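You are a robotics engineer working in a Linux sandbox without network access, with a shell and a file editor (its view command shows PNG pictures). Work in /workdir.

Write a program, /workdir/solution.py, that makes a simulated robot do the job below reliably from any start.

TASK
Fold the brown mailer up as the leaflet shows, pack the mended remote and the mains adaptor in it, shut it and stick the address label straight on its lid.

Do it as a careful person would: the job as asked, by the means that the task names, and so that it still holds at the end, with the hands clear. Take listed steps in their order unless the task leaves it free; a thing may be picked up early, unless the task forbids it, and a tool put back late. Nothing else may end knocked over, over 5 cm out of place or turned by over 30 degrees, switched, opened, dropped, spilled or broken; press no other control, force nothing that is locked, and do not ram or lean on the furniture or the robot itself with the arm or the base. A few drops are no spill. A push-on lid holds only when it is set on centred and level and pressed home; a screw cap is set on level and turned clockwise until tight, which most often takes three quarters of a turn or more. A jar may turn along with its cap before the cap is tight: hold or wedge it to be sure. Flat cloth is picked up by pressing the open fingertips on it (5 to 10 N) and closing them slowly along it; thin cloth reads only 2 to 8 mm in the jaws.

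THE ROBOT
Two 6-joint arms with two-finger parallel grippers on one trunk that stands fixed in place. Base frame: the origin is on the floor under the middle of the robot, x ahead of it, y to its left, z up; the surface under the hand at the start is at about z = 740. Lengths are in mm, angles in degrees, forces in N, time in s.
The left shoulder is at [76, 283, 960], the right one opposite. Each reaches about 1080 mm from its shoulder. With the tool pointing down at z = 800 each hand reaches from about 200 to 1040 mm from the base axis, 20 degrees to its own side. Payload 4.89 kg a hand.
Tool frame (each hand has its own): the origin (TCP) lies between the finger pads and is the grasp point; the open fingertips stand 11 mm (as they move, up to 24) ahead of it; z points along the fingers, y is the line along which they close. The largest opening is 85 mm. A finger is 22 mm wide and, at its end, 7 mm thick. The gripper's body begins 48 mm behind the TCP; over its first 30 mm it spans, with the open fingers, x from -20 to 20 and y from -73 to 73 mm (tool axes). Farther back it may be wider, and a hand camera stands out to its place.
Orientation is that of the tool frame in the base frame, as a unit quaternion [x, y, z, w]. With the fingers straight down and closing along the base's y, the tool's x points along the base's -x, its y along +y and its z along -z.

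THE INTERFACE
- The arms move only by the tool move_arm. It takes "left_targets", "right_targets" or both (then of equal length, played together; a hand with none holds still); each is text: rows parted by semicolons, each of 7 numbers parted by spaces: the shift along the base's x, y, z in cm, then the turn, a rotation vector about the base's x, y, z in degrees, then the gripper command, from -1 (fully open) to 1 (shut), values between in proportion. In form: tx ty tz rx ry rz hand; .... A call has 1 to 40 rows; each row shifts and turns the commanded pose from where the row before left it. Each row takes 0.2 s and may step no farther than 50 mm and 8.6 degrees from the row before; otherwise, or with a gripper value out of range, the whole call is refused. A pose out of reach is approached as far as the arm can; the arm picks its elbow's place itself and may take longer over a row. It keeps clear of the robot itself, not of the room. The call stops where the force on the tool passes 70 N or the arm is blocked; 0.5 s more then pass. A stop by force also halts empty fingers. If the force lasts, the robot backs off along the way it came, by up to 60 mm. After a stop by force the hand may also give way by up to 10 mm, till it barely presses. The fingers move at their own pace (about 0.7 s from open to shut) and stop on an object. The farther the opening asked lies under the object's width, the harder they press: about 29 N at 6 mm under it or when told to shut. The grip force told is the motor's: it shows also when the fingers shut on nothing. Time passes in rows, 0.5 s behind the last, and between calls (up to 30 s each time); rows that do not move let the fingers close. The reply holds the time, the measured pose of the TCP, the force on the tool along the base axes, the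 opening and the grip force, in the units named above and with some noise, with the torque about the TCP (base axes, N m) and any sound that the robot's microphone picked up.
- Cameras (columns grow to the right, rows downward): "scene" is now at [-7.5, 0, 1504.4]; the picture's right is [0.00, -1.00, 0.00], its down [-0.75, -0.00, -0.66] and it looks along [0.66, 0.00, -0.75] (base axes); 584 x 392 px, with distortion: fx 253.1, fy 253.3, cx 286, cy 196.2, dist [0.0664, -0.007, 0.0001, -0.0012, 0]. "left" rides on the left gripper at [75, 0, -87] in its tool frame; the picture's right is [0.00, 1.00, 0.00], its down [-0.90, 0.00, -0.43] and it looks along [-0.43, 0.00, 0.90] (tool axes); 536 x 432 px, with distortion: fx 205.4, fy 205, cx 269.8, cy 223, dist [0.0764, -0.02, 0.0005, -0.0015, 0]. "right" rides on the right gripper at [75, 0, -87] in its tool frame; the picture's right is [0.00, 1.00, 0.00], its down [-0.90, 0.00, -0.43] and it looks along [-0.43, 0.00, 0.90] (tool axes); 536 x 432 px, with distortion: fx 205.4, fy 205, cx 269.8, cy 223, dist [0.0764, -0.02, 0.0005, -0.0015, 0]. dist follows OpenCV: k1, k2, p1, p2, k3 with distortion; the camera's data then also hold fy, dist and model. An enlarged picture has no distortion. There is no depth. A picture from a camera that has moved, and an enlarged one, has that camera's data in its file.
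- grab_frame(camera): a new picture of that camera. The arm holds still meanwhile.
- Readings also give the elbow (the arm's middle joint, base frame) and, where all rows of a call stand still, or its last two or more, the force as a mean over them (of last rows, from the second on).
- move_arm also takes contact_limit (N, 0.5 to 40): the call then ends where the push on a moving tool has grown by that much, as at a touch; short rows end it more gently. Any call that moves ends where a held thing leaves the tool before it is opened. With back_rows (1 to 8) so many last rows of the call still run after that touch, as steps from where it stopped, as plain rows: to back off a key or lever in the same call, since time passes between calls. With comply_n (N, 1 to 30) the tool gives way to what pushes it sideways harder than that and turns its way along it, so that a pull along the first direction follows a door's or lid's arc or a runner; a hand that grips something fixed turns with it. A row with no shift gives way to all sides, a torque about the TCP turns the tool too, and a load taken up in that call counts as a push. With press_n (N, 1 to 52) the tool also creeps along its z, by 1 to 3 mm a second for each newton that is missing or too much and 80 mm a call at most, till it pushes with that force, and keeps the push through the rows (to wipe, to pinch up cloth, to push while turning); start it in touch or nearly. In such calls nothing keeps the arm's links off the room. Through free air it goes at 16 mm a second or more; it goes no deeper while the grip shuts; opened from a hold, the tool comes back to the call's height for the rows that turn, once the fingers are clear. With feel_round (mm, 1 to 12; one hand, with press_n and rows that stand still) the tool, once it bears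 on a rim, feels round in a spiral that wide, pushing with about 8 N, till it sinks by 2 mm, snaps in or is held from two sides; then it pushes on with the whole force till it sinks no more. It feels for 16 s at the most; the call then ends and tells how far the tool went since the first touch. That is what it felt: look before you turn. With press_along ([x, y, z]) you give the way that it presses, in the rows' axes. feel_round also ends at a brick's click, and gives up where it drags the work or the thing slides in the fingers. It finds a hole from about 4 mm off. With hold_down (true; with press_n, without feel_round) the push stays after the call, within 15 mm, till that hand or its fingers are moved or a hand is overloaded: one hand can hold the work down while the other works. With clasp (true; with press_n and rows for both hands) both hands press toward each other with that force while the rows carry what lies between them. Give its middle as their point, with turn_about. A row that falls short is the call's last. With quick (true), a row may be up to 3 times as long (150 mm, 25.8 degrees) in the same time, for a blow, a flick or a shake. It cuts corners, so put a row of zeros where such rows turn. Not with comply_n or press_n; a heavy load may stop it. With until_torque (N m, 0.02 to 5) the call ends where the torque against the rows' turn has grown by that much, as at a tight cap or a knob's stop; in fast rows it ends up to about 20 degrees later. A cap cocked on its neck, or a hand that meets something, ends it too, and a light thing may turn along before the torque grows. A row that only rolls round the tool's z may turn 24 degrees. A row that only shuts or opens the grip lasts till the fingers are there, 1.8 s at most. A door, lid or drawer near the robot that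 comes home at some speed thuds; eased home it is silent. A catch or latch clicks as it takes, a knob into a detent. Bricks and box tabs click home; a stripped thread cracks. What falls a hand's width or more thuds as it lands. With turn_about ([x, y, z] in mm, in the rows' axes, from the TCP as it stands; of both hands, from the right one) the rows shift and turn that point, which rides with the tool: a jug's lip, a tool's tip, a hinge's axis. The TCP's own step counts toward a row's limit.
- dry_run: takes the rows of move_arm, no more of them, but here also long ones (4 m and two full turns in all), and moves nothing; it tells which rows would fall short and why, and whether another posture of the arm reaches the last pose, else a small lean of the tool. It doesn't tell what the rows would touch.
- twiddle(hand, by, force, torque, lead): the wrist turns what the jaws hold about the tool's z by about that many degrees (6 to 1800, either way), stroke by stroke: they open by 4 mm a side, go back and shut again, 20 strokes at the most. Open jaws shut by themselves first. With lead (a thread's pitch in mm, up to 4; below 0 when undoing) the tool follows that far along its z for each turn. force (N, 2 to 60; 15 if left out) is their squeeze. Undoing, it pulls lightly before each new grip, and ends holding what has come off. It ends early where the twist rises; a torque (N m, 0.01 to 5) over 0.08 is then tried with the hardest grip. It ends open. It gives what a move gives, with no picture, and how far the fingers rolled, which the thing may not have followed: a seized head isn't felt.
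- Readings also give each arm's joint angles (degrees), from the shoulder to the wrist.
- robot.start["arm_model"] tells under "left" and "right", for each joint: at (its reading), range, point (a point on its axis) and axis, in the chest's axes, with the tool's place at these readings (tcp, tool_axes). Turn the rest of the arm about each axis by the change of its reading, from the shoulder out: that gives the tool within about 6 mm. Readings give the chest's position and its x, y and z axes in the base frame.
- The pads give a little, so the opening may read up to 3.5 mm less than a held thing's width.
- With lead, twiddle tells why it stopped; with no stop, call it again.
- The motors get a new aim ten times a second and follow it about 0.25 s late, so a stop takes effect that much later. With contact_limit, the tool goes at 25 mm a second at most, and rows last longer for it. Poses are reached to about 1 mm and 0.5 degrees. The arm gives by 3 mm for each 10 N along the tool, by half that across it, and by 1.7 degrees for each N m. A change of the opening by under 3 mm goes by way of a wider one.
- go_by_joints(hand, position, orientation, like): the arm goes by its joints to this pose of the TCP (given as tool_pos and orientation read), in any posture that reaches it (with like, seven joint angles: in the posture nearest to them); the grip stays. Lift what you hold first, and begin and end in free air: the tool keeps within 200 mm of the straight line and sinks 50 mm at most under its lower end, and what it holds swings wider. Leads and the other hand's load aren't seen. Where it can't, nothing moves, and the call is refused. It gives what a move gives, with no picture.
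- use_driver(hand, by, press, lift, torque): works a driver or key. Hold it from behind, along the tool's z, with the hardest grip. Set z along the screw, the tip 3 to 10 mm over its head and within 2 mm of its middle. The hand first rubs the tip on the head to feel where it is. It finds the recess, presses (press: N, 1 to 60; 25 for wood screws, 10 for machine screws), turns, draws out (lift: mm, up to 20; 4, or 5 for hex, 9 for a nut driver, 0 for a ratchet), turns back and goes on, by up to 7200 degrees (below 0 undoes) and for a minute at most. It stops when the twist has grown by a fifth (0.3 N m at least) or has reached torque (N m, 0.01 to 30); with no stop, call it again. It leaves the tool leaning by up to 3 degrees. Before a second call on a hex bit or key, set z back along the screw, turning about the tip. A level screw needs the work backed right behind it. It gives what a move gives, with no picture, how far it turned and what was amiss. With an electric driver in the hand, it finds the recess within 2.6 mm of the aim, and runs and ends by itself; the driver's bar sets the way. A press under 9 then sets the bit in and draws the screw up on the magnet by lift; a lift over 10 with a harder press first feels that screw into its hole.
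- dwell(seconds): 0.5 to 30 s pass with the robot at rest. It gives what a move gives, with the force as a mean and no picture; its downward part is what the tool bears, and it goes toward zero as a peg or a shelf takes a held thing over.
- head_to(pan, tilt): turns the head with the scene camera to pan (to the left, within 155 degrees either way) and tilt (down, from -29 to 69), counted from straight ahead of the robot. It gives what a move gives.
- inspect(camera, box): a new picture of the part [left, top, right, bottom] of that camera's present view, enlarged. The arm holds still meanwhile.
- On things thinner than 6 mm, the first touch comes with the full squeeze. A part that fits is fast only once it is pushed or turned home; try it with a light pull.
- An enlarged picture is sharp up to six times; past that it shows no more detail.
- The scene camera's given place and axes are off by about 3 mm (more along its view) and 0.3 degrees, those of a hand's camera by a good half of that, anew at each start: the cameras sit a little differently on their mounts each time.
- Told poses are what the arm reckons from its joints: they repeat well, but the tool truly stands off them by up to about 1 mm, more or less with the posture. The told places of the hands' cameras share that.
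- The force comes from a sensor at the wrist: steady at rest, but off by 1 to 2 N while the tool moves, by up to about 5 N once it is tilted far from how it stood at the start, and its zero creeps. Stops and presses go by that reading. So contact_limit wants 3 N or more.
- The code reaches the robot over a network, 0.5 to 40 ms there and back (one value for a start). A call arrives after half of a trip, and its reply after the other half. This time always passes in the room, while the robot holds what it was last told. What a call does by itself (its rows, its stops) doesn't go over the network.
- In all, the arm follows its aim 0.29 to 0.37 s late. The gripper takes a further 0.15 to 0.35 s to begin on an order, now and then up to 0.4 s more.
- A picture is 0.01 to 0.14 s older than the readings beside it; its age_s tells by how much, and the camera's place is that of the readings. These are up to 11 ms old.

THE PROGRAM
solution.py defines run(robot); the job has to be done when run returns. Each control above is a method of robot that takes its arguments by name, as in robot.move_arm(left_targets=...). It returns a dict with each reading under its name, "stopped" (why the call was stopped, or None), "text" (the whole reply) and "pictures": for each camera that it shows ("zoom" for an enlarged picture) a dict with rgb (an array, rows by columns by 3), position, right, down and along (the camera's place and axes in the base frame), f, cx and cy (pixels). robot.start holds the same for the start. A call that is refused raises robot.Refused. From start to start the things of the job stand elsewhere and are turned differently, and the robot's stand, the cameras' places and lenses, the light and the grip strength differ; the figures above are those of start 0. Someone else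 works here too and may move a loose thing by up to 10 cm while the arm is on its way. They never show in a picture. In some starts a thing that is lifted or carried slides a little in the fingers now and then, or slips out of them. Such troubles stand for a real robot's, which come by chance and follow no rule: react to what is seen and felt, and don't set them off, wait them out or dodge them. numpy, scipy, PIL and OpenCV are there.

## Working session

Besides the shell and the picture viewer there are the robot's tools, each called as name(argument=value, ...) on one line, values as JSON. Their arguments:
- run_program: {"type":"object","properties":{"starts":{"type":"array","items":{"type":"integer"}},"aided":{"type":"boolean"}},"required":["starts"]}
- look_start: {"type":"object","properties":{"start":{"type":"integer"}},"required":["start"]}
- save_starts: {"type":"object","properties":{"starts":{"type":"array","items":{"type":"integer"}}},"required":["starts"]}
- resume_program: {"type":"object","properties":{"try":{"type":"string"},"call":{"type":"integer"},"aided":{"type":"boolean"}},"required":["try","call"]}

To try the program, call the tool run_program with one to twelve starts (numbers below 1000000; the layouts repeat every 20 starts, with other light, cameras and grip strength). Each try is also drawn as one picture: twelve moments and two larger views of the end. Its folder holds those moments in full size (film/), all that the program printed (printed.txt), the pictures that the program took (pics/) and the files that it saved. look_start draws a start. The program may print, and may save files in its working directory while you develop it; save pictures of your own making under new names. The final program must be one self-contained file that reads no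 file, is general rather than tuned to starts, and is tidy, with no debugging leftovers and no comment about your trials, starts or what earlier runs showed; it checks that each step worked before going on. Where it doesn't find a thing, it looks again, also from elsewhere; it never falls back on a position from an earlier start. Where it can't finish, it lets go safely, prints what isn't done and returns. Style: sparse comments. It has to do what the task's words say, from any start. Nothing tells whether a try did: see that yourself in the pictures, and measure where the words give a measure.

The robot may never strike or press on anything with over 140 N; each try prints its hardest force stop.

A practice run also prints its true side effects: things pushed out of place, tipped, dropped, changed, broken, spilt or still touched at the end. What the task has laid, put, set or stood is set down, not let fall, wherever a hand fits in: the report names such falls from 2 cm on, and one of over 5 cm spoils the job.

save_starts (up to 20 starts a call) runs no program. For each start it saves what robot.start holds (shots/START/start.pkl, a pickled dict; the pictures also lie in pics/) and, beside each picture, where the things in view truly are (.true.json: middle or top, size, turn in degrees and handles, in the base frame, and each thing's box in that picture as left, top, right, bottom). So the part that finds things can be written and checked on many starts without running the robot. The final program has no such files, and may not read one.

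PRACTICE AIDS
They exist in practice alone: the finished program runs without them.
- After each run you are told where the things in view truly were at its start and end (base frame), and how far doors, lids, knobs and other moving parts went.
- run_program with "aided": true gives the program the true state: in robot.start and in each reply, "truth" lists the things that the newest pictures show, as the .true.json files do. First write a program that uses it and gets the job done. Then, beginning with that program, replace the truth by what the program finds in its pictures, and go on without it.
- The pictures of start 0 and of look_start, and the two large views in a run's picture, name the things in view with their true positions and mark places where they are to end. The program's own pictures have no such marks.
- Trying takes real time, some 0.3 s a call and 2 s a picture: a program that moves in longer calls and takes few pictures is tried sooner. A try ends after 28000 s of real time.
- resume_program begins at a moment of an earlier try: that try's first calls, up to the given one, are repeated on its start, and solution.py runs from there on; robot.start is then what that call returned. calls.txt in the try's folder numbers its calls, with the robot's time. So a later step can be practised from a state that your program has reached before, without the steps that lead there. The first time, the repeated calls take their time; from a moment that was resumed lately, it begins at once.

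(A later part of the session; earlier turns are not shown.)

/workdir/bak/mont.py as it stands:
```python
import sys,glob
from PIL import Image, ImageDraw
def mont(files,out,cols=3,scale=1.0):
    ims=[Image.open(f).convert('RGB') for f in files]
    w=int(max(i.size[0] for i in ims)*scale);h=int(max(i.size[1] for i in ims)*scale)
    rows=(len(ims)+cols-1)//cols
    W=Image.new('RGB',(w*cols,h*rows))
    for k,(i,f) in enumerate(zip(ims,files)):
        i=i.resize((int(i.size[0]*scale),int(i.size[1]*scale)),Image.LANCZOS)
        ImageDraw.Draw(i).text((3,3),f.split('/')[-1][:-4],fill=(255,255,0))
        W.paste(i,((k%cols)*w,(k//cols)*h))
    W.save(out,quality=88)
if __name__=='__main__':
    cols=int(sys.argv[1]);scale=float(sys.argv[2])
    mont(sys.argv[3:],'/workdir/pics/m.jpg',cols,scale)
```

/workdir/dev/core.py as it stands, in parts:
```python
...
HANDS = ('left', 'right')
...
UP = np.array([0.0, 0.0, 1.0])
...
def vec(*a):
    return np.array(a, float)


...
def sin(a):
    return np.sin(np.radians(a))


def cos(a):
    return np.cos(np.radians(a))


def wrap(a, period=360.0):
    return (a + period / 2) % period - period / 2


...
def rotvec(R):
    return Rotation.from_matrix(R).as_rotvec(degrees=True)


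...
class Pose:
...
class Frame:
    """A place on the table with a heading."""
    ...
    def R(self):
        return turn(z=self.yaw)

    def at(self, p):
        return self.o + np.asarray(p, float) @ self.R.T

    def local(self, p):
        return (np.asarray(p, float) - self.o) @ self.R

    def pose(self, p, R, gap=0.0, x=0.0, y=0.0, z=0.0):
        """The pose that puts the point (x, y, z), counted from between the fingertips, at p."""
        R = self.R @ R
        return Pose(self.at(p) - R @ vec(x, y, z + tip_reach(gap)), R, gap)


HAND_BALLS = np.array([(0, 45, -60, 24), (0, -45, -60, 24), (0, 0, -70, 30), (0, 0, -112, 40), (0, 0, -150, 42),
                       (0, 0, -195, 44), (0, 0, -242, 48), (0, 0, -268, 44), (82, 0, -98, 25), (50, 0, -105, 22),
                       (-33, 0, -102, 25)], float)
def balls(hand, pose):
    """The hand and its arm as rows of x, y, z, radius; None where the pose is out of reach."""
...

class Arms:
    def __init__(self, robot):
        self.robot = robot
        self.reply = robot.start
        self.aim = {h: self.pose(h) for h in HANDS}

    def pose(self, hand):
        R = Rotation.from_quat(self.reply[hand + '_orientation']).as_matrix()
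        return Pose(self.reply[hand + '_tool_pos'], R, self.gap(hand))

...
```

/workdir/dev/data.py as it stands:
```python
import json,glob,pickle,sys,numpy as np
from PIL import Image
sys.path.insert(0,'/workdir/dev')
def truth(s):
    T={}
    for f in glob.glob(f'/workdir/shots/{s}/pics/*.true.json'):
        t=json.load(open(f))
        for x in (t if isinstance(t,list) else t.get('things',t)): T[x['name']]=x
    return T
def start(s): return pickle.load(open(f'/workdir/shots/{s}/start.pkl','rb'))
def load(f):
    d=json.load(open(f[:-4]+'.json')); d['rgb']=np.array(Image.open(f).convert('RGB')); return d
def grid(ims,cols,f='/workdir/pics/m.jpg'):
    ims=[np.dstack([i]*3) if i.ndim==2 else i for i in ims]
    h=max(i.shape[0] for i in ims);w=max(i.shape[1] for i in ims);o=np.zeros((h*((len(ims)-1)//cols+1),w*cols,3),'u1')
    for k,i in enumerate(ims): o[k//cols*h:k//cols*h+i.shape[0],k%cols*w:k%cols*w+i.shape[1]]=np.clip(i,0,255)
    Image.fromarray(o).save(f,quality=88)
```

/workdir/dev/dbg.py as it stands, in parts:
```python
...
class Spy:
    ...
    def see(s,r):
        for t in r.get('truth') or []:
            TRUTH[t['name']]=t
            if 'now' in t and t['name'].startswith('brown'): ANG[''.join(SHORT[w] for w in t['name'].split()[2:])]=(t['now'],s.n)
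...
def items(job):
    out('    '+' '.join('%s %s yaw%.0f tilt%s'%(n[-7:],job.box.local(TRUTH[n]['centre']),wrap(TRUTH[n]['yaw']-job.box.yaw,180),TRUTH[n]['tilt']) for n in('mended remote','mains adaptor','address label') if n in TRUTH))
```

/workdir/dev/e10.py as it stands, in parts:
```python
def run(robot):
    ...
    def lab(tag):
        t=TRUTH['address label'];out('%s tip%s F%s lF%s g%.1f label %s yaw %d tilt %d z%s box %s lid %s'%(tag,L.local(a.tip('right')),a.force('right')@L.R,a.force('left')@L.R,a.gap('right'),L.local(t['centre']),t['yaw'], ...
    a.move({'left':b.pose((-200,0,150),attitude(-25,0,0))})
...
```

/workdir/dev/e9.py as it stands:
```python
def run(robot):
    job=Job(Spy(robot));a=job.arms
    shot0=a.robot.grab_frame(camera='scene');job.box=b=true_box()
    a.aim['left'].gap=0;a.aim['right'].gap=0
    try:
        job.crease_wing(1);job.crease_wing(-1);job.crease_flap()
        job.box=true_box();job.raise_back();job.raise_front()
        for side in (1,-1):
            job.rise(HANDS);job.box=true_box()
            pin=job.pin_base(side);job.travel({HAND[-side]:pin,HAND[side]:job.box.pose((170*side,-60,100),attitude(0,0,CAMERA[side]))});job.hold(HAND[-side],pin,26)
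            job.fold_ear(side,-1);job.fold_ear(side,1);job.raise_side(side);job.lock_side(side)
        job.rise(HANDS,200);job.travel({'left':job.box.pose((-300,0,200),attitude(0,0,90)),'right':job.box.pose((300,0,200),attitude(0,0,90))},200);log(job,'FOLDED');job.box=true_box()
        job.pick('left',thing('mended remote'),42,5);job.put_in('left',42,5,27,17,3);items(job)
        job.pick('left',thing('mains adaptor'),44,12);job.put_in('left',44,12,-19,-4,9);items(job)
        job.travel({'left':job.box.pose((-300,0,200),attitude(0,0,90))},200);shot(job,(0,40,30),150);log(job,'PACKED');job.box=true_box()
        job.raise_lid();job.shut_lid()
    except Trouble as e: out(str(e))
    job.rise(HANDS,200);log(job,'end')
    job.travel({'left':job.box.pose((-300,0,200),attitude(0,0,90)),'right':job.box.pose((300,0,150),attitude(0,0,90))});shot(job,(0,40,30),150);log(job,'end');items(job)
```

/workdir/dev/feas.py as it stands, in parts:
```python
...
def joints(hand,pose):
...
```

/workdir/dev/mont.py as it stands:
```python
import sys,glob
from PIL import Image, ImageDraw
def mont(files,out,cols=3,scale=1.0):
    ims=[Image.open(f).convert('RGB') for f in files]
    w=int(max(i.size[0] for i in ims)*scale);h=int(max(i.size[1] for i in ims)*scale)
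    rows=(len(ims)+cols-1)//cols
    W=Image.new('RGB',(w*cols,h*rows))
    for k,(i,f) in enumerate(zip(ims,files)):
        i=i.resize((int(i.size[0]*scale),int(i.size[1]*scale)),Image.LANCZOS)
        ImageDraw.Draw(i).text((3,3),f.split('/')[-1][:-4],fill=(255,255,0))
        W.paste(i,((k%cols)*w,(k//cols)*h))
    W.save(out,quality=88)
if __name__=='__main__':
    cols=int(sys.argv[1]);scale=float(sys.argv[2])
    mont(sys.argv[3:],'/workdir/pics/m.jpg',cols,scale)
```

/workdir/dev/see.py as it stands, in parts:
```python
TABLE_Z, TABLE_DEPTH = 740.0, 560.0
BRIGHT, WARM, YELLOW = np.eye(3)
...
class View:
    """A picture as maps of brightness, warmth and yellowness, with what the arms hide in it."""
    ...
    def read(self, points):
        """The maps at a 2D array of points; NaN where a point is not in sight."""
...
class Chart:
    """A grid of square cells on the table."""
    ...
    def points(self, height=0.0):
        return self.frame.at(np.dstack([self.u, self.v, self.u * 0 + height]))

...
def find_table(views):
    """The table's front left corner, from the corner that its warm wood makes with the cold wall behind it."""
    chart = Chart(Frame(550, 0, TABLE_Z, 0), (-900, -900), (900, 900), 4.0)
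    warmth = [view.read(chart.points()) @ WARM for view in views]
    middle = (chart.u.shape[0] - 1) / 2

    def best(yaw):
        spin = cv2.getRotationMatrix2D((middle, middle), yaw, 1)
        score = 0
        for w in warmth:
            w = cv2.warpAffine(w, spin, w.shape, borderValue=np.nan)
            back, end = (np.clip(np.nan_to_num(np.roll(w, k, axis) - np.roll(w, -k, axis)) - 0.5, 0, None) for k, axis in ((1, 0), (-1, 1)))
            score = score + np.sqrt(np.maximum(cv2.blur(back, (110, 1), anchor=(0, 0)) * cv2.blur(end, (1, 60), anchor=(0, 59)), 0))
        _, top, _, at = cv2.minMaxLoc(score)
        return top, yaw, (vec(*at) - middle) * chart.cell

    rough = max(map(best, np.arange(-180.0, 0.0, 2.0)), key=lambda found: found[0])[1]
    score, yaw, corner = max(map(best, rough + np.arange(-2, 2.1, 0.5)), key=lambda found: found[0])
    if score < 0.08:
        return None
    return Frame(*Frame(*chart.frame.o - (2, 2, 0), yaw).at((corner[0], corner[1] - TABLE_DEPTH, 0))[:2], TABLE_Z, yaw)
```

```bash
cd /workdir; cat > dev/t1.py <<'EOF'
import sys,time;sys.path.insert(0,'/workdir/dev')
from data import *
exec(open('/workdir/dev/core.py').read());exec(open('/workdir/dev/see.py').read())
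ims=[]
for s in (0,1,3,17):
    st=start(s);v=View(st['pictures']['scene'])
    chart = Chart(Frame(550, 0, TABLE_Z, 0), (-900, -900), (900, 900), 4.0)
    m=v.read(chart.points());w=m@WARM
    print(s,np.isnan(w).mean(),np.nanmin(w),np.nanmax(w),w.dtype)
    ims.append(np.nan_to_num((w+1)*120))
grid(ims,2)
EOF
python3 dev/t1.py; cat dev/feas.py; cat dev/fake.py; cat dev/lay.py | head -40
```

```text
0 0.2570123456790123 -0.4748219847679138 1.4241536855697632 float64
1 0.24706172839506174 -0.47995615005493164 1.584133505821228 float64
3 0.29276543209876543 -0.7060124278068542 0.7142568826675415 float64
17 0.2816444444444444 -0.4868205189704895 1.2679294347763062 float64
import sys,pickle;sys.path.insert(0,'/workdir/dev')
from core import *
R=pickle.load(open('/workdir/dev/rec.pkl','rb'))
keep=[];last=None
for n,P in R:
    if min(P[h][0][2] for h in HANDS)>150 : continue
    if last is None or n!=last[0] or max(np.linalg.norm(P[h][0]-last[1][h][0])+4*np.linalg.norm(rotvec(P[h][1]@last[1][h][1].T)) for h in HANDS)>70: keep.append((n,P));last=(n,P)
def ev(x,y,yaw):
    F=Frame(x,y,740,yaw);w={}
    for n,P in keep:
        B=[balls(h,Pose(F.at(P[h][0]),F.R@P[h][1],P[h][2])) for h in HANDS]
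        s=-99 if B[0] is None or B[1] is None else spacing(*B)
        w[n]=min(w.get(n,999),s)
    return w
if __name__=='__main__':
    print(len(keep))
    print({k:round(v) for k,v in ev(584,42,-101).items()})
    for x,y in((584,42),(520,100),(480,0),(620,150),(650,0),(560,-100),(420,-150),(400,-250),(350,-200),(450,-250)):
        print(x,y,end=': ')
        for yaw in(-135,-120,-105,-90,-75,-60,-45):
            w=ev(x,y,yaw);k=min(w,key=w.get);print('%d %s %.0f |'%(yaw,k,w[k]),end=' ')
        print()
def joints(hand,pose):
    side = 1 if hand == 'right' else -1
    base = vec(60, -420 * side, 960)
    wrist = pose.p - 242 * pose.R[:, 2]
    span = max(np.linalg.norm((wrist - base)[:2]),135)
    heading = math.atan2(*(wrist - base)[1::-1]) - side * math.asin(134 / span)
    ahead = vec(math.cos(heading), math.sin(heading), 0)
    across = side * np.cross(UP, ahead)
    link = side * unit(np.cross(pose.R[:, 2], across))
    knuckle = wrist - 100 * link
    x, z = (knuckle - base) @ ahead, (knuckle - base)[2]
    reach = math.hypot(x, z)
    if reach>816: return dict(reach=reach)
    rise = math.atan2(z, x) + math.acos((425 ** 2 + reach ** 2 - 392 ** 2) / (850 * reach))
    el=math.degrees(math.acos((reach**2-425**2-392**2)/(2*425*392)))
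    lift=90-math.degrees(rise)
    w1=lift+el+math.degrees(math.atan2(link[2],link@ahead))
    w3=math.degrees(math.acos(np.clip(-pose.R[:,0]@link,-1,1)))
    return dict(reach=reach,pan=math.degrees(heading),lift=lift,el=el,w1=w1,w3=w3,wx=wrist[0],kx=knuckle[0],kz=knuckle[2])
def why(x,y,yaw):
    F=Frame(x,y,740,yaw);w={}
    for n,P in keep:
        for h in HANDS:
            j=joints(h,Pose(F.at(P[h][0]),F.R@P[h][1],P[h][2]))
            for k,lim in(('reach',805),('w3',168),('w1',268),('el',158)):
                if j.get(k,0)>lim: w[n+h[0]+k]=max(w.get(n+h[0]+k,0),round(j[k]))
            if j.get('kx',999)<230: w[n+h[0]+'kx']=min(w.get(n+h[0]+'kx',999),round(j['kx']))
    return w
import sys,pickle;sys.path.insert(0,'/workdir/dev')
src=''.join(open('/workdir/dev/%s.py'%n).read() for n in('core','fold','pack')).replace("raise Trouble('lost the edge')","pass")
G={};exec(src,G);globals().update(G)
for k in('log','out','tab','snd'): G[k]=lambda *a,**k:None
class Fake:
    def __init__(s):
        s.P={'left':Pose([500,330,1000],DOWN,0),'right':Pose([500,-300,1000],DOWN,0)};s.rec=[];s.stage='';s.start=s.rep()
    def rep(s):
        r={'stopped':None,'text':''}
        for h,p in s.P.items():
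            r.update({h+'_tool_pos':p.p.copy(),h+'_orientation':Rotation.from_matrix(p.R).as_quat(),h+'_finger_gap':p.gap,h+'_wrist_force':[0,0,0],h+'_ft_torque':[0,0,0]})
        return r
    def move_arm(s,**k):
        rows={h:[list(map(float,r.split())) for r in k[h+'_targets'].split(';')] for h in HANDS if h+'_targets' in k}
        for i in range(len(next(iter(rows.values())))):
            for h in rows:
                r=rows[h][i];p=s.P[h];s.P[h]=Pose(p.p+np.array(r[:3])*10,turn(*r[3:6])@p.R,(1-r[6])*42.5)
            s.rec.append((s.stage,dict(s.P)))
        return s.rep()
    def dwell(s,seconds): return s.rep()
def record():
    f=Fake();job=Job(f);job.box=b=Frame(584,42,740,-90);Job.bear=lambda *a,**k:None
    def st(n): f.stage=n;job.box.o[:2]=584,42
    st('wing');job.crease_wing(1);job.crease_wing(-1);st('flap');job.crease_flap();st('back');job.raise_back();st('front');job.raise_front()
    for side in(1,-1):
        st('ear%d'%side);job.rise(HANDS);pin=job.pin_base(side);job.travel({HAND[-side]:pin,HAND[side]:job.box.pose((170*side,-60,100),attitude(0,0,CAMERA[side]))});job.hold(HAND[-side],pin,26)
        job.fold_ear(side,-1);job.fold_ear(side,1);st('side%d'%side);job.raise_side(side);st('lock%d'%side);job.lock_side(side)
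    st('lid');job.rise(HANDS);job.raise_lid();job.shut_lid()
    b=Frame(584,42,740,-90)
    return [(n,{h:(b.local(p.p),b.R.T@p.R,p.gap) for h,p in P.items()}) for n,P in f.rec]
if __name__=='__main__':
    R=record();pickle.dump(R,open('/workdir/dev/rec.pkl','wb'));print(len(R))
import sys,pickle;sys.path.insert(0,'dev')
from lib0 import *
from PIL import Image
S=0.3
x,y=np.meshgrid(np.arange(1300,0,-1/S),np.arange(700,-900,-1/S),indexing='ij')
P=np.stack([x,y,0*x+741],-1)
ims=[]
for s in range(20):
    st=pickle.load(open(f'shots/{s}/start.pkl','rb'));c=st['pictures']['scene']
    q=proj(c,P); im=cv2.remap(c['rgb'],q[...,0].astype('f4'),q[...,1].astype('f4'),cv2.INTER_CUBIC)
    im=np.clip(im*(110/np.median(c['rgb'].max(2))),0,255).astype('u1')
    px=lambda a,b:(int((700-b)*S),int((1300-a)*S))
    for yy in (420,-420):
        cv2.circle(im,px(60,yy),5,(255,0,0),-1);cv2.circle(im,px(60,yy),int(880*S),(255,0,0),1)
    for k in range(0,1300,200): cv2.circle(im,px(k,0),2,(0,255,0),-1)
    cv2.putText(im,'%d pan %s'%(s,st['head pan, tilt']),(5,15),0,.5,(255,255,0))
    ims.append(im); print(s,st['left_tool_pos'],st['right_tool_pos'],st['left_joint angles'][-1],st['right_joint angles'][-1],c['position'],c['f'],st['pictures']['left']['f'],c['rgb'].shape[:2],st['pictures']['left']['rgb'].shape[:2])
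Image.fromarray(np.vstack([np.hstack(ims[i*4:i*4+4]) for i in range(5)])).save('pics/m.jpg',quality=88)
```

View /workdir/pics/m.jpg

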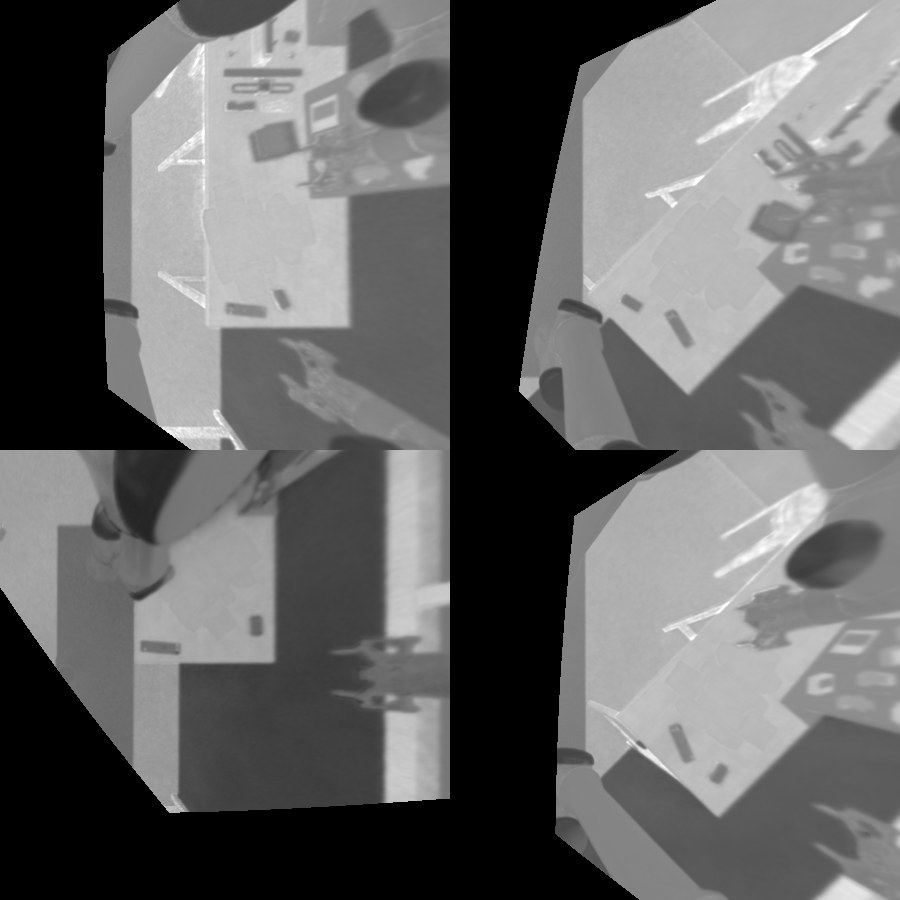

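```bash
cd /workdir; sed -i 's/for k, axis in ((1, 0), (-1, 1)))/for k, axis in ((3, 0), (-3, 1)))/; s/- 0.5, 0, None)/- 0.3, 0, None)/' dev/see.py
cat > dev/t1.py <<'EOF'
import sys,time;sys.path.insert(0,'/workdir/dev')
from data import *
exec(open('/workdir/dev/core.py').read());exec(open('/workdir/dev/see.py').read().replace("    if score < 0.08","    print(round(score,2),end=' ')\n    if score < 0.08"))
T={}
for s in range(20):
    st=start(s);t0=time.time()
    A=Arms(type('R',(),{'start':st}));B=[balls(h,A.pose(h)) for h in HANDS]
    v=View(st['pictures']['scene'],np.vstack([b for b in B if b is not None]))
    t=find_table([v]);tr=truth(s);T[s]=(*t.o,t.yaw)
    f=lambda n:'%s %d'%(np.round(t.local(tr[n]['centre'])[:2]).astype(int),wrap(tr[n]['yaw']-t.yaw)) if n in tr else '-'
    print(s,np.round(t.o[:2]),t.yaw,'mailer',f('brown mailer'),'rem',f('mended remote'),'ad',f('mains adaptor'),'label',f('address label'),'%.1fs'%(time.time()-t0))
pickle.dump(T,open('dev/tables.pkl','wb'))
tr=truth(0);t=Frame(*T[0])
for n,x in tr.items(): print(n,np.round(t.local(x['centre'])),x.get('size'),x.get('yaw'))
EOF
python3 dev/t1.py
```

```text
0.31 0 [482. 403.] -89.5 mailer [352 120] -14 rem [ 78 139] 5 ad [124 276] 65 label [720 176] -11 1.3s
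0.4 1 [203. 284.] -45.0 mailer [440 159] -6 rem [169 330] 14 ad [106 123] -14 label [697 245] -17 1.3s
0.41 2 [195.  75.] -45.5 mailer [392 233] 20 rem [117 182] 171 ad [128 339] -121 label [741 174] 13 1.4s
0.42 3 [186. -48.] -90.0 mailer [309 220] -38 rem [61 96] -175 ad [147 468] -94 label [714 208] 35 1.4s
0.25 4 [486. 400.] -90.0 mailer [368 125] -18 rem [102  61] 84 ad [176 306] -44 label [695 275] 2 1.3s
0.42 5 [204. 199.] -44.5 mailer [348 151] -5 rem [ 80 159] 1 ad [116 332] -61 label [747 195] 20 1.5s
0.38 6 [241. 103.] -45.5 mailer [355 155] -14 rem [ 86 145] 167 ad [126 357] 123 label [660 264] -5 1.6s
0.45 7 [207. 196.] -44.5 mailer [314 135] -28 rem [66 94] -29 ad [164 376] -34 label [714  51] 0 1.6s
0.46 8 [232. 111.] -45.5 mailer [441 214] 22 rem [107 109] -172 ad [122 328] 6 label [750 147] 7 1.5s
0.45 9 [186. -56.] -90.0 mailer [410 248] 17 rem [66 92] 134 ad [ 77 249] -166 label [742 264] 15 1.5s
0.39 10 [241. 114.] -45.5 mailer [289 155] -24 rem [90 96] -156 ad [177 369] -159 label [709 241] 11 1.6s
0.38 11 [303. 117.] -47.0 mailer [332 218] -18 rem [ 94 131] 9 ad [147 435] 74 label [659 274] -30 1.4s
0.4 12 [178.   8.] -90.0 mailer [375 208] 32 rem [ 86 148] -30 ad [ 86 370] 167 label [747 260] 3 1.3s
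0.45 13 [242.  -0.] -90.0 mailer [377 121] 31 rem [ 71 182] -43 ad [112 379] -135 label [730 189] 35 1.3s
0.48 14 [228. 162.] -45.0 mailer [338 130] -9 rem [ 53 146] 2 ad [137 311] 25 label [750 156] 11 1.6s
0.32 15 [269.  71.] -46.0 mailer [414 120] 0 rem [ 80 142] 26 ad [167 404] 44 label [767 107] 32 1.2s
0.46 16 [209. 204.] -45.0 mailer [356 115] -7 rem [ 78 114] 177 ad [119 282] -117 label [700 230] 33 1.8s
0.39 17 [322. 176.] -45.0 mailer [319 232] -100 rem [101 223] 22 ad [118 405] -104 label [672  61] -19 1.2s
0.39 18 [243. 176.] -45.0 mailer [312 219] -104 rem [ 70 154] -7 ad [127 369] 0 label [736  77] -31 1.8s
0.43 19 [272. 139.] -45.5 mailer [324 245] -23 rem [ 73 123] 176 ad [343  45] -149 label [703 246] 8 1.8s
brown mailer [352. 120.   1.] [201.0, 118.0, 3.0] -104.0
mended remote [ 78. 139.   8.] [42.0, 152.0, 16.0] -84.0Traceback (most recent call last):
  File "/workdir/dev/t1.py", line 14, in <module>
    for n,x in tr.items(): print(n,np.round(t.local(x['centre'])),x.get('size'),x.get('yaw'))
                                                    ~^^^^^^^^^^
KeyError: 'centre'
```

```bash
cd /workdir; cat > dev/t2.py <<'EOF'
import sys,time;sys.path.insert(0,'/workdir/dev')
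from data import *
from core import *
T=pickle.load(open('dev/tables.pkl','rb'))
tr=truth(0);t=Frame(*T[0])
for n,x in tr.items():
    if 'centre' in x: print(n,np.round(t.local(x['centre'])),x.get('size'),x.get('yaw'))
    elif not n.startswith('brown'): print(n,x)
for s in range(20):
    tr=truth(s);t=Frame(*T[s])
    print(s,[(n[:9],*np.round(t.local(x['centre'])[:2]).astype(int).tolist(),round(wrap(x['yaw']-t.yaw))) for n,x in tr.items() if 'centre' in x and ('leaf' in n or 'feed' in n or ( t.local(x['centre'])[0]<880 and not any(k in n for k in('mailer','remote','adaptor','label'))))])
EOF
python3 dev/t2.py
```

```text
brown mailer [352. 120.   1.] [201.0, 118.0, 3.0] -104.0
mended remote [ 78. 139.   8.] [42.0, 152.0, 16.0] -84.0
mains adaptor [124. 276.  11.] [44.0, 84.0, 23.0] -24.0
address label [720. 176.  75.] [92.0, 92.0, 0.0] -101.0
brown mailer right inner wall [550.  69.   1.] None None
brown mailer right wall top [515.  78.   1.] None None
brown mailer right outer wall [481.  86.   1.] None None
brown mailer right back ear [494. 176.   1.] None None
label feeder [727. 212.  37.] [120.0, 118.0, 75.0] -101.0
brown mailer right front ear [448.   2.   1.] None None
brown mailer right lid wing [507. 268.   1.] None None
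brown mailer left front ear [209.  64.   1.] None None
brown mailer left inner wall [153. 171.   1.] None None
brown mailer back wall [374. 209.   1.] None None
brown mailer left wall top [188. 163.   1.] None None
0 [('label fee', 727, 212, -12)]
1 []
2 [('label fee', 733, 210, 14)]
3 [('label fee', 693, 239, 35)]
4 [('label fee', 694, 312, 2)]
5 []
6 [('label fee', 663, 301, -6)]
7 [('label fee', 714, 89, 0)]
8 []
9 [('label fee', 732, 300, 15), ('leaflet', 794, 473, 0)]
10 []
11 [('label fee', 677, 307, -30)]
12 [('label fee', 745, 297, 3)]
13 [('label fee', 709, 219, 35), ('leaflet', 758, 440, 7)]
14 []
15 []
16 []
17 []
18 []
19 []
```

View /workdir/start0/pics/000_scene.png

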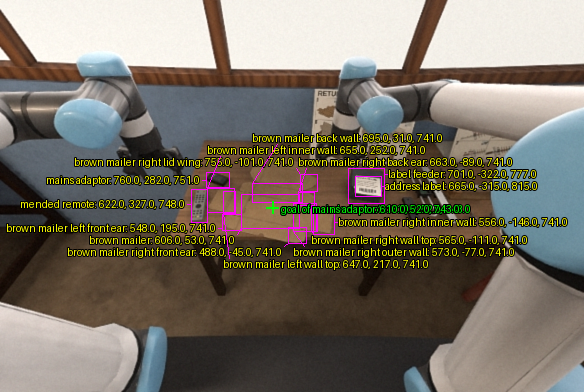

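```bash
cd /workdir; ls runs | tail -5; ls runs/046_start0/pics | head; python3 dev/mont.py 2 1 start0/pics/000_left.png $(ls runs/046_start0/pics/*left.png | head -1); python3 - <<'EOF'
import sys;sys.path.insert(0,'/workdir/dev')
from data import *
st=start(0);print(st['arm_model']['right']); print([k for k in st])
for s in range(20):
    st=start(s);print(s,np.round(st['left_tool_pos']),np.round(st['right_tool_pos']),st['left_orientation'],st['right_orientation'],st['head pan, tilt'],st['pictures']['left']['rgb'].shape,round(st['pictures']['left']['f']),st['chest position'])
EOF
```

```text
042_start0
043_start0
044_start0
045_start0
046_start0
411_zoom.json
411_zoom.png
412_scene.json
412_scene.png
421_left.json
421_left.png
422_zoom.json
422_zoom.png
447_left.json
447_left.png
{'at': [12.66, 14.64, 0.0, 97.11, 111.8, 89.93, 12.66], 'range': [[-170.0, 170.0], [-95.0, 112.0], [0.0, 0.0], [2.0, 164.0], [-66.0, 273.0], [-170.0, 170.0], [-175.0, 175.0]], 'point': [[60.0, -420.0, 0.0], [29.8, -285.4, 0.0], [29.8, -285.4, 0.0], [163.3, -389.6, 411.2], [518.5, -309.9, 266.0], [490.7, -185.9, 266.0], [588.4, -163.9, 166.0]], 'axis': [[0.0, 0.0, 1.0], [-0.2191, 0.9757, 0.0], [0.0, 0.0, 0.0], [-0.2191, 0.9757, 0.0], [0.2191, -0.9757, 0.0], [-0.9757, -0.2191, -0.0009], [0.0007, 0.0014, -1.0]], 'slides': [False, False, False, False, False, False, False], 'tcp': [588.5, -163.7, 24.0], 'tool_axes': [[-1.0, 0.0002, -0.0007], [0.0002, 1.0, 0.0014], [0.0007, 0.0014, -1.0]]}
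['stopped', 'text', 'time_s', 'left_tool_pos', 'left_orientation', 'left_wrist_force', 'left_ft_torque', 'left_finger_gap', 'left_grip_force', 'left_joint angles', 'left_elbow', 'right_tool_pos', 'right_orientation', 'right_wrist_force', 'right_ft_torque', 'right_finger_gap', 'right_grip_force', 'right_joint angles', 'right_elbow', 'chest position', 'chest axes', 'head pan, tilt', 'pictures', 'arm_model']
0 [ 505.  338. 1014.] [ 589. -164.  984.] [0.0, 1.0, 0.0, 0.0] [0.0, 1.0, 0.001, 0.0] [0.0, 48.3] (432, 536, 3) 205 [0.1, 0.0, 959.9]
1 [ 512.  422. 1031.] [ 557.  -67. 1064.] [0.0, 1.0, 0.0, 0.0] [0.0, 1.0, 0.002, 0.0] [10.7, 50.5] (432, 536, 3) 205 [0.0, 0.0, 960.0]
2 [ 602.  301. 1059.] [ 692. -247. 1020.] [-0.001, 1.0, 0.001, -0.001] [0.0, 1.0, 0.0, 0.001] [-1.8, 51.7] (432, 536, 3) 205 [-0.1, 0.1, 960.0]
3 [ 560.  -25. 1063.] [ 403. -502.  985.] [0.0, 1.0, -0.001, 0.001] [0.0, 1.0, 0.0, 0.0] [-36.2, 56.7] (432, 536, 3) 205 [-0.1, 0.1, 959.9]
4 [ 614.  287. 1064.] [ 668. -235. 1069.] [0.0, 1.0, 0.0, 0.0] [0.0, 1.0, 0.0, 0.0] [3.2, 48.5] (432, 536, 3) 205 [0.2, 0.1, 960.0]
5 [523. 351. 995.] [ 548. -119. 1003.] [-0.001, 1.0, 0.0, -0.001] [0.0, 1.0, -0.001, 0.001] [5.7, 52.0] (432, 536, 3) 205 [0.2, -0.2, 960.1]
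6 [ 689.  368. 1062.] [ 592. -280.  986.] [0.0, 1.0, 0.0, 0.0] [0.002, 1.0, 0.0, 0.0] [1.4, 50.9] (432, 536, 3) 205 [-0.0, 0.0, 959.9]
7 [ 645.  328. 1018.] [ 548. -117.  978.] [0.0, 1.0, 0.0, 0.0] [0.0, 1.0, 0.0, 0.0] [3.8, 56.3] (432, 536, 3) 205 [-0.0, 0.1, 959.9]
8 [ 668.  206. 1021.] [ 636. -233. 1067.] [0.0, 1.0, 0.0, 0.0] [0.0, 1.0, 0.0, 0.0] [-5.1, 51.9] (432, 536, 3) 205 [0.1, -0.0, 959.9]
9 [ 555.  -77. 1027.] [ 466. -650. 1051.] [0.0, 1.0, 0.0, 0.0] [0.0, 1.0, -0.001, 0.001] [-41.6, 56.8] (432, 536, 3) 205 [-0.0, 0.1, 959.9]
10 [ 518.  214. 1076.] [ 530. -181.  998.] [0.0, 1.0, 0.0, 0.0] [0.0, 1.0, -0.001, -0.001] [4.1, 53.6] (432, 536, 3) 205 [-0.1, 0.0, 960.1]
11 [ 678.  314. 1063.] [ 703. -291.  987.] [-0.001, 1.0, 0.001, -0.001] [0.0, 1.0, 0.0, 0.0] [4.9, 48.8] (432, 536, 3) 205 [0.2, 0.0, 960.1]
12 [ 560.  -35. 1057.] [ 414. -485. 1062.] [0.0, 1.0, 0.0, 0.0] [0.0, 1.0, 0.0, 0.0] [-35.7, 56.5] (432, 536, 3) 205 [-0.2, 0.0, 959.9]
13 [ 560.  -16. 1035.] [ 445. -559.  982.] [-0.001, 1.0, 0.0, 0.001] [0.0, 1.0, 0.0, -0.001] [-41.7, 49.4] (432, 536, 3) 205 [-0.1, -0.1, 959.8]
14 [ 546.  323. 1051.] [ 574. -194. 1014.] [0.0, 1.0, 0.0, 0.0] [0.0, 1.0, 0.0, 0.0] [3.9, 52.3] (432, 536, 3) 205 [-0.0, 0.2, 960.0]
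15 [605. 119. 996.] [ 622. -407.  981.] [0.0, 1.0, 0.0, 0.0] [0.0, 1.0, 0.0, 0.0] [-1.2, 51.6] (432, 536, 3) 205 [-0.0, 0.0, 960.0]
16 [ 524.  322. 1055.] [ 544. -138. 1018.] [-0.001, 1.0, 0.001, 0.001] [0.0, 1.0, 0.0, 0.001] [8.2, 52.0] (432, 536, 3) 205 [-0.2, -0.1, 960.0]
17 [ 659.  359. 1046.] [ 544. -137.  979.] [0.0, 1.0, -0.001, 0.0] [0.001, 1.0, 0.0, 0.0] [3.4, 48.1] (432, 536, 3) 205 [0.1, 0.0, 960.1]
18 [ 545.  371. 1059.] [ 543. -138. 1050.] [0.0, 1.0, 0.0, -0.001] [0.0, 1.0, 0.0, 0.0] [-1.2, 51.8] (432, 536, 3) 205 [0.0, -0.1, 960.0]
19 [677. 315. 991.] [ 608. -278.  999.] [0.0, 1.0, 0.0, 0.0] [0.0, 1.0, -0.001, 0.0] [8.5, 51.9] (432, 536, 3) 205 [-0.1, -0.1, 960.1]
```

View /workdir/pics/m.jpg

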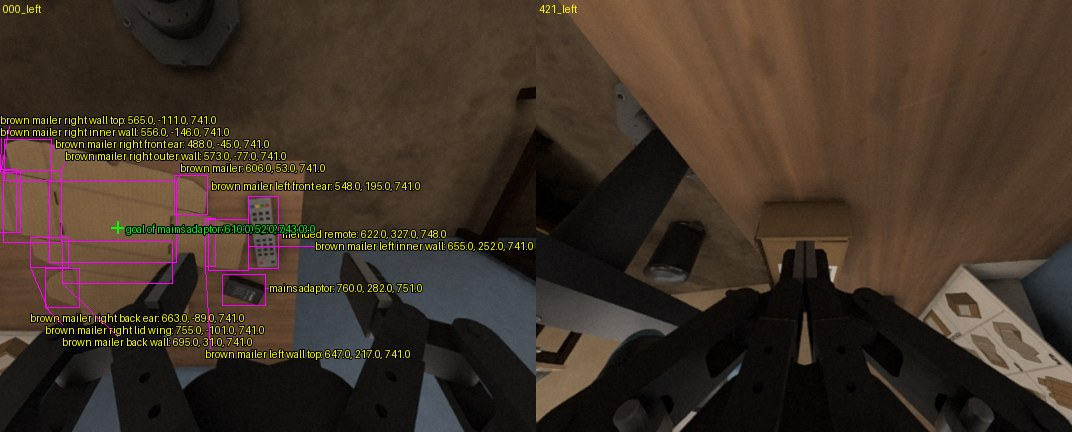

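```bash
cd /workdir; python3 - <<'EOF'
s=open('dev/core.py').read()
a=s.index('HAND_BALLS =');b=s.index('class Arms:')
new='''HAND_BALLS = vec((0, 45, -60, 24), (0, -45, -60, 24), (0, 0, -70, 30), (0, 0, -112, 40), (0, 0, -150, 42), (0, 0, -195, 44),
                 (0, 0, -242, 48), (0, 0, -268, 44), (82, 0, -98, 25), (50, 0, -105, 22), (-33, 0, -102, 25))
BODY_BALLS = vec(*[(0, y, 800, 175) for y in (-300, -150, 0, 150, 300)], (-20, 0, 1100, 110), (-20, 0, 1300, 110), (-20, 0, 1500, 110))


def dot(a, b):
    return (a * b).sum(-1, keepdims=True)


def balls(hand, pose):
    """The hand and its arm as rows of x, y, z, radius, and the room left to the limits of its joints. Takes stacks of poses too."""
    side = 1 if hand == 'right' else -1
    base = vec(60, -420 * side, 960)
    wrist = pose.p - 242 * pose.R[..., 2]
    dx, dy, _ = np.split(wrist - base, 3, -1)
    span = np.maximum(np.hypot(dx, dy), 135)
    heading = np.arctan2(dy, dx) - side * np.arcsin(134 / span)
    ahead = np.cos(heading) * (1, 0, 0) + np.sin(heading) * (0, 1, 0)
    across = side * np.cross(UP, ahead)
    link = side * np.cross(pose.R[..., 2], across)
    bend = np.sqrt(dot(link, link)) + 1e-9
    link = link / bend
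    knuckle = wrist - 100 * link
    x, z = dot(knuckle - base, ahead), dot(knuckle - base, UP)
    reach = np.hypot(x, z)
    near = np.clip(reach, 40, 816)
    rise = np.arctan2(z, x) + np.arccos((425 ** 2 + near ** 2 - 392 ** 2) / (850 * near))
    elbow = base + 425 * (ahead * np.cos(rise) + UP * np.sin(rise))
    pitch = 90 + np.degrees(np.arccos((near ** 2 - 425 ** 2 - 392 ** 2) / (850 * 392)) - rise + np.arctan2(dot(link, UP), dot(link, ahead)))
    roll = np.degrees(np.arccos(np.clip(-dot(pose.R[..., 0], link), -1, 1)))
    room = np.min([span - 180, reach - 125, 812 - reach, 4 * (271 - pitch), 4 * (172 - roll), 300 * (bend - 0.25)], 0)[..., 0]

    local = np.vstack([[(0, k * (pose.gap / 2 + y), z, r) for k in (-1, 1) for y, z, r in ((3, 9, 14), (12, -20, 20))], HAND_BALLS])
    parts = [(wrist - k * link, 46) for k in (50, 100, 125)] + [(knuckle - k * across, 50) for k in (60, 127)]
    parts += [(p, 46) for p in np.linspace(knuckle - 127 * across, elbow + 7 * across, 7)]
    parts += [(p, 62) for p in np.linspace(elbow + 138 * across, base + 138 * across, 5)]
    centres = np.concatenate([pose.p[..., None, :] + local[:, :3] @ np.swapaxes(pose.R, -1, -2), np.stack([p for p, _ in parts], -2)], -2)
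    return np.concatenate([centres, 0 * centres[..., :1] + vec(*local[:, 3], *[r for _, r in parts])[:, None]], -1), room


def spacing(a, b):
    a, b = a[..., :, None, :], b[..., None, :, :]
    return (np.linalg.norm(a[..., :3] - b[..., :3], axis=-1) - a[..., 3] - b[..., 3]).min((-1, -2))


'''
open('dev/core2.py','w').write(s[:a]+new+s[b:])
EOF
cat > dev/feas2.py <<'EOF'
import sys,pickle,time;sys.path.insert(0,'/workdir/dev')
from core2 import *
from data import *
REC=pickle.load(open('/workdir/dev/rec.pkl','rb'))
keep=[];last=None
for n,P in REC:
    if min(P[h][0][2] for h in HANDS)>150 : continue
    if last is None or n!=last[0] or max(np.linalg.norm(P[h][0]-last[1][h][0])+4*np.linalg.norm(rotvec(P[h][1]@last[1][h][1].T)) for h in HANDS)>70: keep.append((n,P));last=(n,P)
M=np.diag([-1.,1,1]);Y=np.diag([1.,-1,1])
keep+=[(n+'M',{h:(M@P[o][0],M@P[o][1]@Y,P[o][2]) for h,o in (('left','right'),('right','left'))}) for n,P in keep if n in('flap','back','front','lid')]
T=pickle.load(open('/workdir/dev/tables.pkl','rb'))
HULL=np.array([(a*u,v) for a in(-1,1) for u,v in((238,41),(238,-41),(152,106),(152,-106),(126,-120),(97,-124),(145,211),(85,290))],float)
TOUCH={'wing':[(175,192),(-175,192)],'flap':[(0,326)],'front':[(22,-154)],'side1':[(265,0)],'side-1':[(-265,0)]}
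def boxdist(p,F,hs):
    q=np.abs(F.local(p)-(0,0,hs[2]))-hs
    return np.linalg.norm(np.maximum(q,0),axis=-1)
def evaluate(s,C):
    t=Frame(*T[s]);tr=truth(s);L=tr['address label'];Lf=Frame(*L['centre'][:2],740,L['yaw']);fe=Frame(*Lf.at((0,36.7,0)),Lf.yaw);leaf=Frame(*t.at((758,445,0)),t.yaw)
    o=t.at(np.c_[C[:,:2],0*C[:,0]]);R=Rotation.from_euler('z',(C[:,2]+t.yaw)[:,None],degrees=True).as_matrix()
    W={}
    def put(n,k,v): W.setdefault(n,{});W[n][k]=np.minimum(W[n].get(k,999),v)
    for n,P in keep:
        B=[]
        for h in HANDS:
            b,room=balls(h,Pose(o+R@P[h][0],R@P[h][1],P[h][2]));B.append(b)
            if P[h][0][2]>190: continue
            put(n,h[0]+'room',room)
            put(n,'feed',(boxdist(b[...,:3],fe,vec(60,59,38))-b[...,3]).min(-1))
            put(n,'leaf',(boxdist(b[...,:3],leaf,vec(210,85,142))-b[...,3]).min(-1))
            put(n,'wall',(570-t.local(b[...,:3])[...,1]-b[...,3]).min(-1))
            put(n,'body',spacing(b[:,:-8],BODY_BALLS))
        if all(P[h][0][2]<190 for h in HANDS): put(n,'arms',spacing(*B))
    def on(pts):
        q=t.local(o[:,None]+np.c_[pts,np.zeros(len(pts))]@R.transpose(0,2,1));return q
    for n,p in TOUCH.items():
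        q=on(np.array(p,float))
        for m in (n,n+'M'):
            if m in W: put(m,'table',np.minimum(np.minimum(q[...,0],q[...,1]),560-q[...,1]).min(-1)+10)
    q=on(HULL);put('hull','table',np.minimum(np.minimum(q[...,0]+30,q[...,1]+30),565-q[...,1]).min(-1))
    put('hull','feed',boxdist(t.at(q),fe,vec(60,59,38)).min(-1)-5);put('hull','leaf',boxdist(t.at(q),leaf,vec(210,85,142)).min(-1)-5)
    return W
if __name__=='__main__':
    print(len(keep))
    C=np.array([(a,b,c) for a in range(240,460,30) for b in range(120,300,20) for c in range(-60,61,10)],float)
    for s in map(int,sys.argv[1:]):
        W=evaluate(s,C);S={n:np.min(list(w.values()),0) for n,w in W.items()}
        plain=np.min([v for n,v in S.items() if n[-1]!='M'],0)
        both=np.min([np.maximum(v,S.get(n+'M',v)) for n,v in S.items() if n[-1]!='M'],0)
        def show(v,mir):
            i=v.argmax();lim=sorted((round(w[i]),n+':'+k) for n,ww in W.items() for k,w in ww.items() if (n[-1]!='M' and (not mir or S[n][i]>=S.get(n+'M',S[n])[i])) or (mir and n[-1]=='M' and S[n][i]>S[n[:-1]][i]))[:3]
            return '%.0f at %s n%d %s'%(v[i],C[i],(v>10).sum(),lim)
        print(s,show(plain,0),'\n   M',show(both,1),flush=True)
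EOF
(python3 dev/feas2.py 0 1 2 3 4 5 6 7 8 9 > /tmp/a.txt &  python3 dev/feas2.py 10 11 12 13 14 15 16 17 18 19 > /tmp/b.txt; wait); cat /tmp/a.txt /tmp/b.txt
```

```text
311
0 -5 at [300. 140.   0.] n0 [(-5, 'ear-1:arms'), (-5, 'ear1:arms'), (-4, 'front:table')] 
   M -5 at [270. 140.  10.] n0 [(-5, 'ear-1:arms'), (-5, 'ear1:arms'), (-5, 'flap:rroom')]
1 -5 at [240. 160. -30.] n0 [(-5, 'ear-1:arms'), (-5, 'ear1:arms'), (0, 'lock-1:body')] 
   M -5 at [240. 160. -30.] n0 [(-5, 'ear-1:arms'), (-5, 'ear1:arms'), (0, 'lock-1:body')]
2 -5 at [270. 160. -10.] n0 [(-5, 'ear-1:arms'), (-5, 'ear1:arms'), (6, 'back:arms')] 
   M -5 at [270. 160. -10.] n0 [(-5, 'ear-1:arms'), (-5, 'ear1:arms'), (6, 'back:arms')]
3 -22 at [240. 260.  40.] n0 [(-22, 'lock1:leaf'), (-18, 'ear-1:lroom'), (-17, 'wing:wall')] 
   M -22 at [240. 260.  40.] n0 [(-22, 'lock1:leaf'), (-18, 'ear-1:lroom'), (-17, 'wing:wall')]
4 -5 at [270. 140.   0.] n0 [(-5, 'ear-1:arms'), (-5, 'ear1:arms'), (-4, 'front:table')] 
   M -5 at [300. 140.  10.] n0 [(-5, 'ear-1:arms'), (-5, 'ear1:arms'), (2, 'front:table')]
5 -5 at [240. 200. -50.] n0 [(-5, 'ear-1:arms'), (-5, 'ear1:arms'), (6, 'back:arms')] 
   M -5 at [240. 200. -50.] n0 [(-5, 'ear-1:arms'), (-5, 'ear1:arms'), (6, 'backM:arms')]
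6 -5 at [240. 200. -50.] n0 [(-5, 'ear-1:arms'), (-5, 'ear1:arms'), (1, 'flap:wall')] 
   M -5 at [240. 200. -50.] n0 [(-5, 'ear-1:arms'), (-5, 'ear1:arms'), (1, 'flap:wall')]
7 -5 at [240. 140. -30.] n0 [(-5, 'ear-1:arms'), (-5, 'ear1:arms'), (-2, 'lock-1:body')] 
   M -5 at [240. 140. -30.] n0 [(-5, 'ear-1:arms'), (-5, 'ear1:arms'), (-2, 'lock-1:body')]
8 -5 at [240. 200. -50.] n0 [(-5, 'ear-1:arms'), (-5, 'ear1:arms'), (3, 'flap:wall')] 
   M -5 at [240. 200. -50.] n0 [(-5, 'ear-1:arms'), (-5, 'ear1:arms'), (3, 'flap:wall')]
9 -22 at [240. 260.  40.] n0 [(-22, 'lock1:leaf'), (-17, 'ear-1:lroom'), (-17, 'wing:wall')] 
   M -22 at [240. 260.  40.] n0 [(-22, 'lock1:leaf'), (-17, 'ear-1:lroom'), (-17, 'wing:wall')]
311
10 -5 at [240. 160. -30.] n0 [(-5, 'ear-1:arms'), (-5, 'ear1:arms'), (6, 'back:arms')] 
   M -5 at [240. 160. -30.] n0 [(-5, 'ear-1:arms'), (-5, 'ear1:arms'), (6, 'back:arms')]
11 -5 at [240. 140. -20.] n0 [(-5, 'ear-1:arms'), (-5, 'ear1:arms'), (-2, 'front:table')] 
   M -5 at [240. 180. -20.] n0 [(-5, 'ear-1:arms'), (-5, 'ear1:arms'), (1, 'flap:wall')]
12 -26 at [240. 260.  40.] n0 [(-26, 'ear-1:lroom'), (-22, 'lock1:leaf'), (-21, 'lock-1:body')] 
   M -26 at [240. 260.  40.] n0 [(-26, 'ear-1:lroom'), (-22, 'lock1:leaf'), (-21, 'lock-1:body')]
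13 -6 at [270. 220.  10.] n0 [(-6, 'flap:wall'), (-5, 'ear-1:arms'), (-5, 'ear1:arms')] 
   M -6 at [270. 220.  10.] n0 [(-6, 'flap:wall'), (-5, 'ear-1:arms'), (-5, 'ear1:arms')]
14 -5 at [300. 140.   0.] n0 [(-5, 'ear-1:arms'), (-5, 'ear1:arms'), (-4, 'front:table')] 
   M -5 at [300. 140.   0.] n0 [(-5, 'ear-1:arms'), (-5, 'ear1:arms'), (-4, 'front:table')]
15 -5 at [360. 140. -30.] n0 [(-5, 'ear-1:arms'), (-5, 'ear1:arms'), (-4, 'flap:leaf')] 
   M -5 at [270. 200.   0.] n0 [(-5, 'ear-1:arms'), (-5, 'ear1:arms'), (-3, 'flap:wall')]
16 -5 at [240. 140. -30.] n0 [(-5, 'ear-1:arms'), (-5, 'ear1:arms'), (0, 'lock-1:body')] 
   M -5 at [240. 140. -30.] n0 [(-5, 'ear-1:arms'), (-5, 'ear1:arms'), (0, 'lock-1:body')]
17 -5 at [240. 140. -30.] n0 [(-5, 'ear-1:arms'), (-5, 'ear1:arms'), (-4, 'lid:rroom')] 
   M -5 at [330. 140. -30.] n0 [(-5, 'ear-1:arms'), (-5, 'ear1:arms'), (2, 'hull:table')]
18 -5 at [240. 180. -30.] n0 [(-5, 'ear-1:arms'), (-5, 'ear1:arms'), (6, 'back:arms')] 
   M -5 at [240. 180. -30.] n0 [(-5, 'ear-1:arms'), (-5, 'ear1:arms'), (6, 'back:arms')]
19 -5 at [240. 180. -30.] n0 [(-5, 'ear-1:arms'), (-5, 'ear1:arms'), (3, 'flap:wall')] 
   M -5 at [240. 180. -30.] n0 [(-5, 'ear-1:arms'), (-5, 'ear1:arms'), (3, 'flap:wall')]
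```

```bash
cd /workdir; ls runs/040_start0 runs/040_start0/film; sed -i "s/put(n,'arms',spacing(\*B))/put(n,'arms',np.minimum(spacing(B[0][:,10:],B[1]),spacing(B[0],B[1][:,10:]))+10)/" dev/feas2.py; python3 dev/mont.py 3 0.7 $(ls runs/040_start0/film/* | head -3)
```

```text
runs/040_start0:
calls.txt
film
film.png
log.txt
pics
printed.txt
solution.py

runs/040_start0/film:
00_0s.png
01_21s.png
02_57s.png
03_84s.png
04_106s.png
05_151s.png
06_199s.png
07_284s.png
08_359s.png
09_449s.png
10_599s.png
11_639s.png
```

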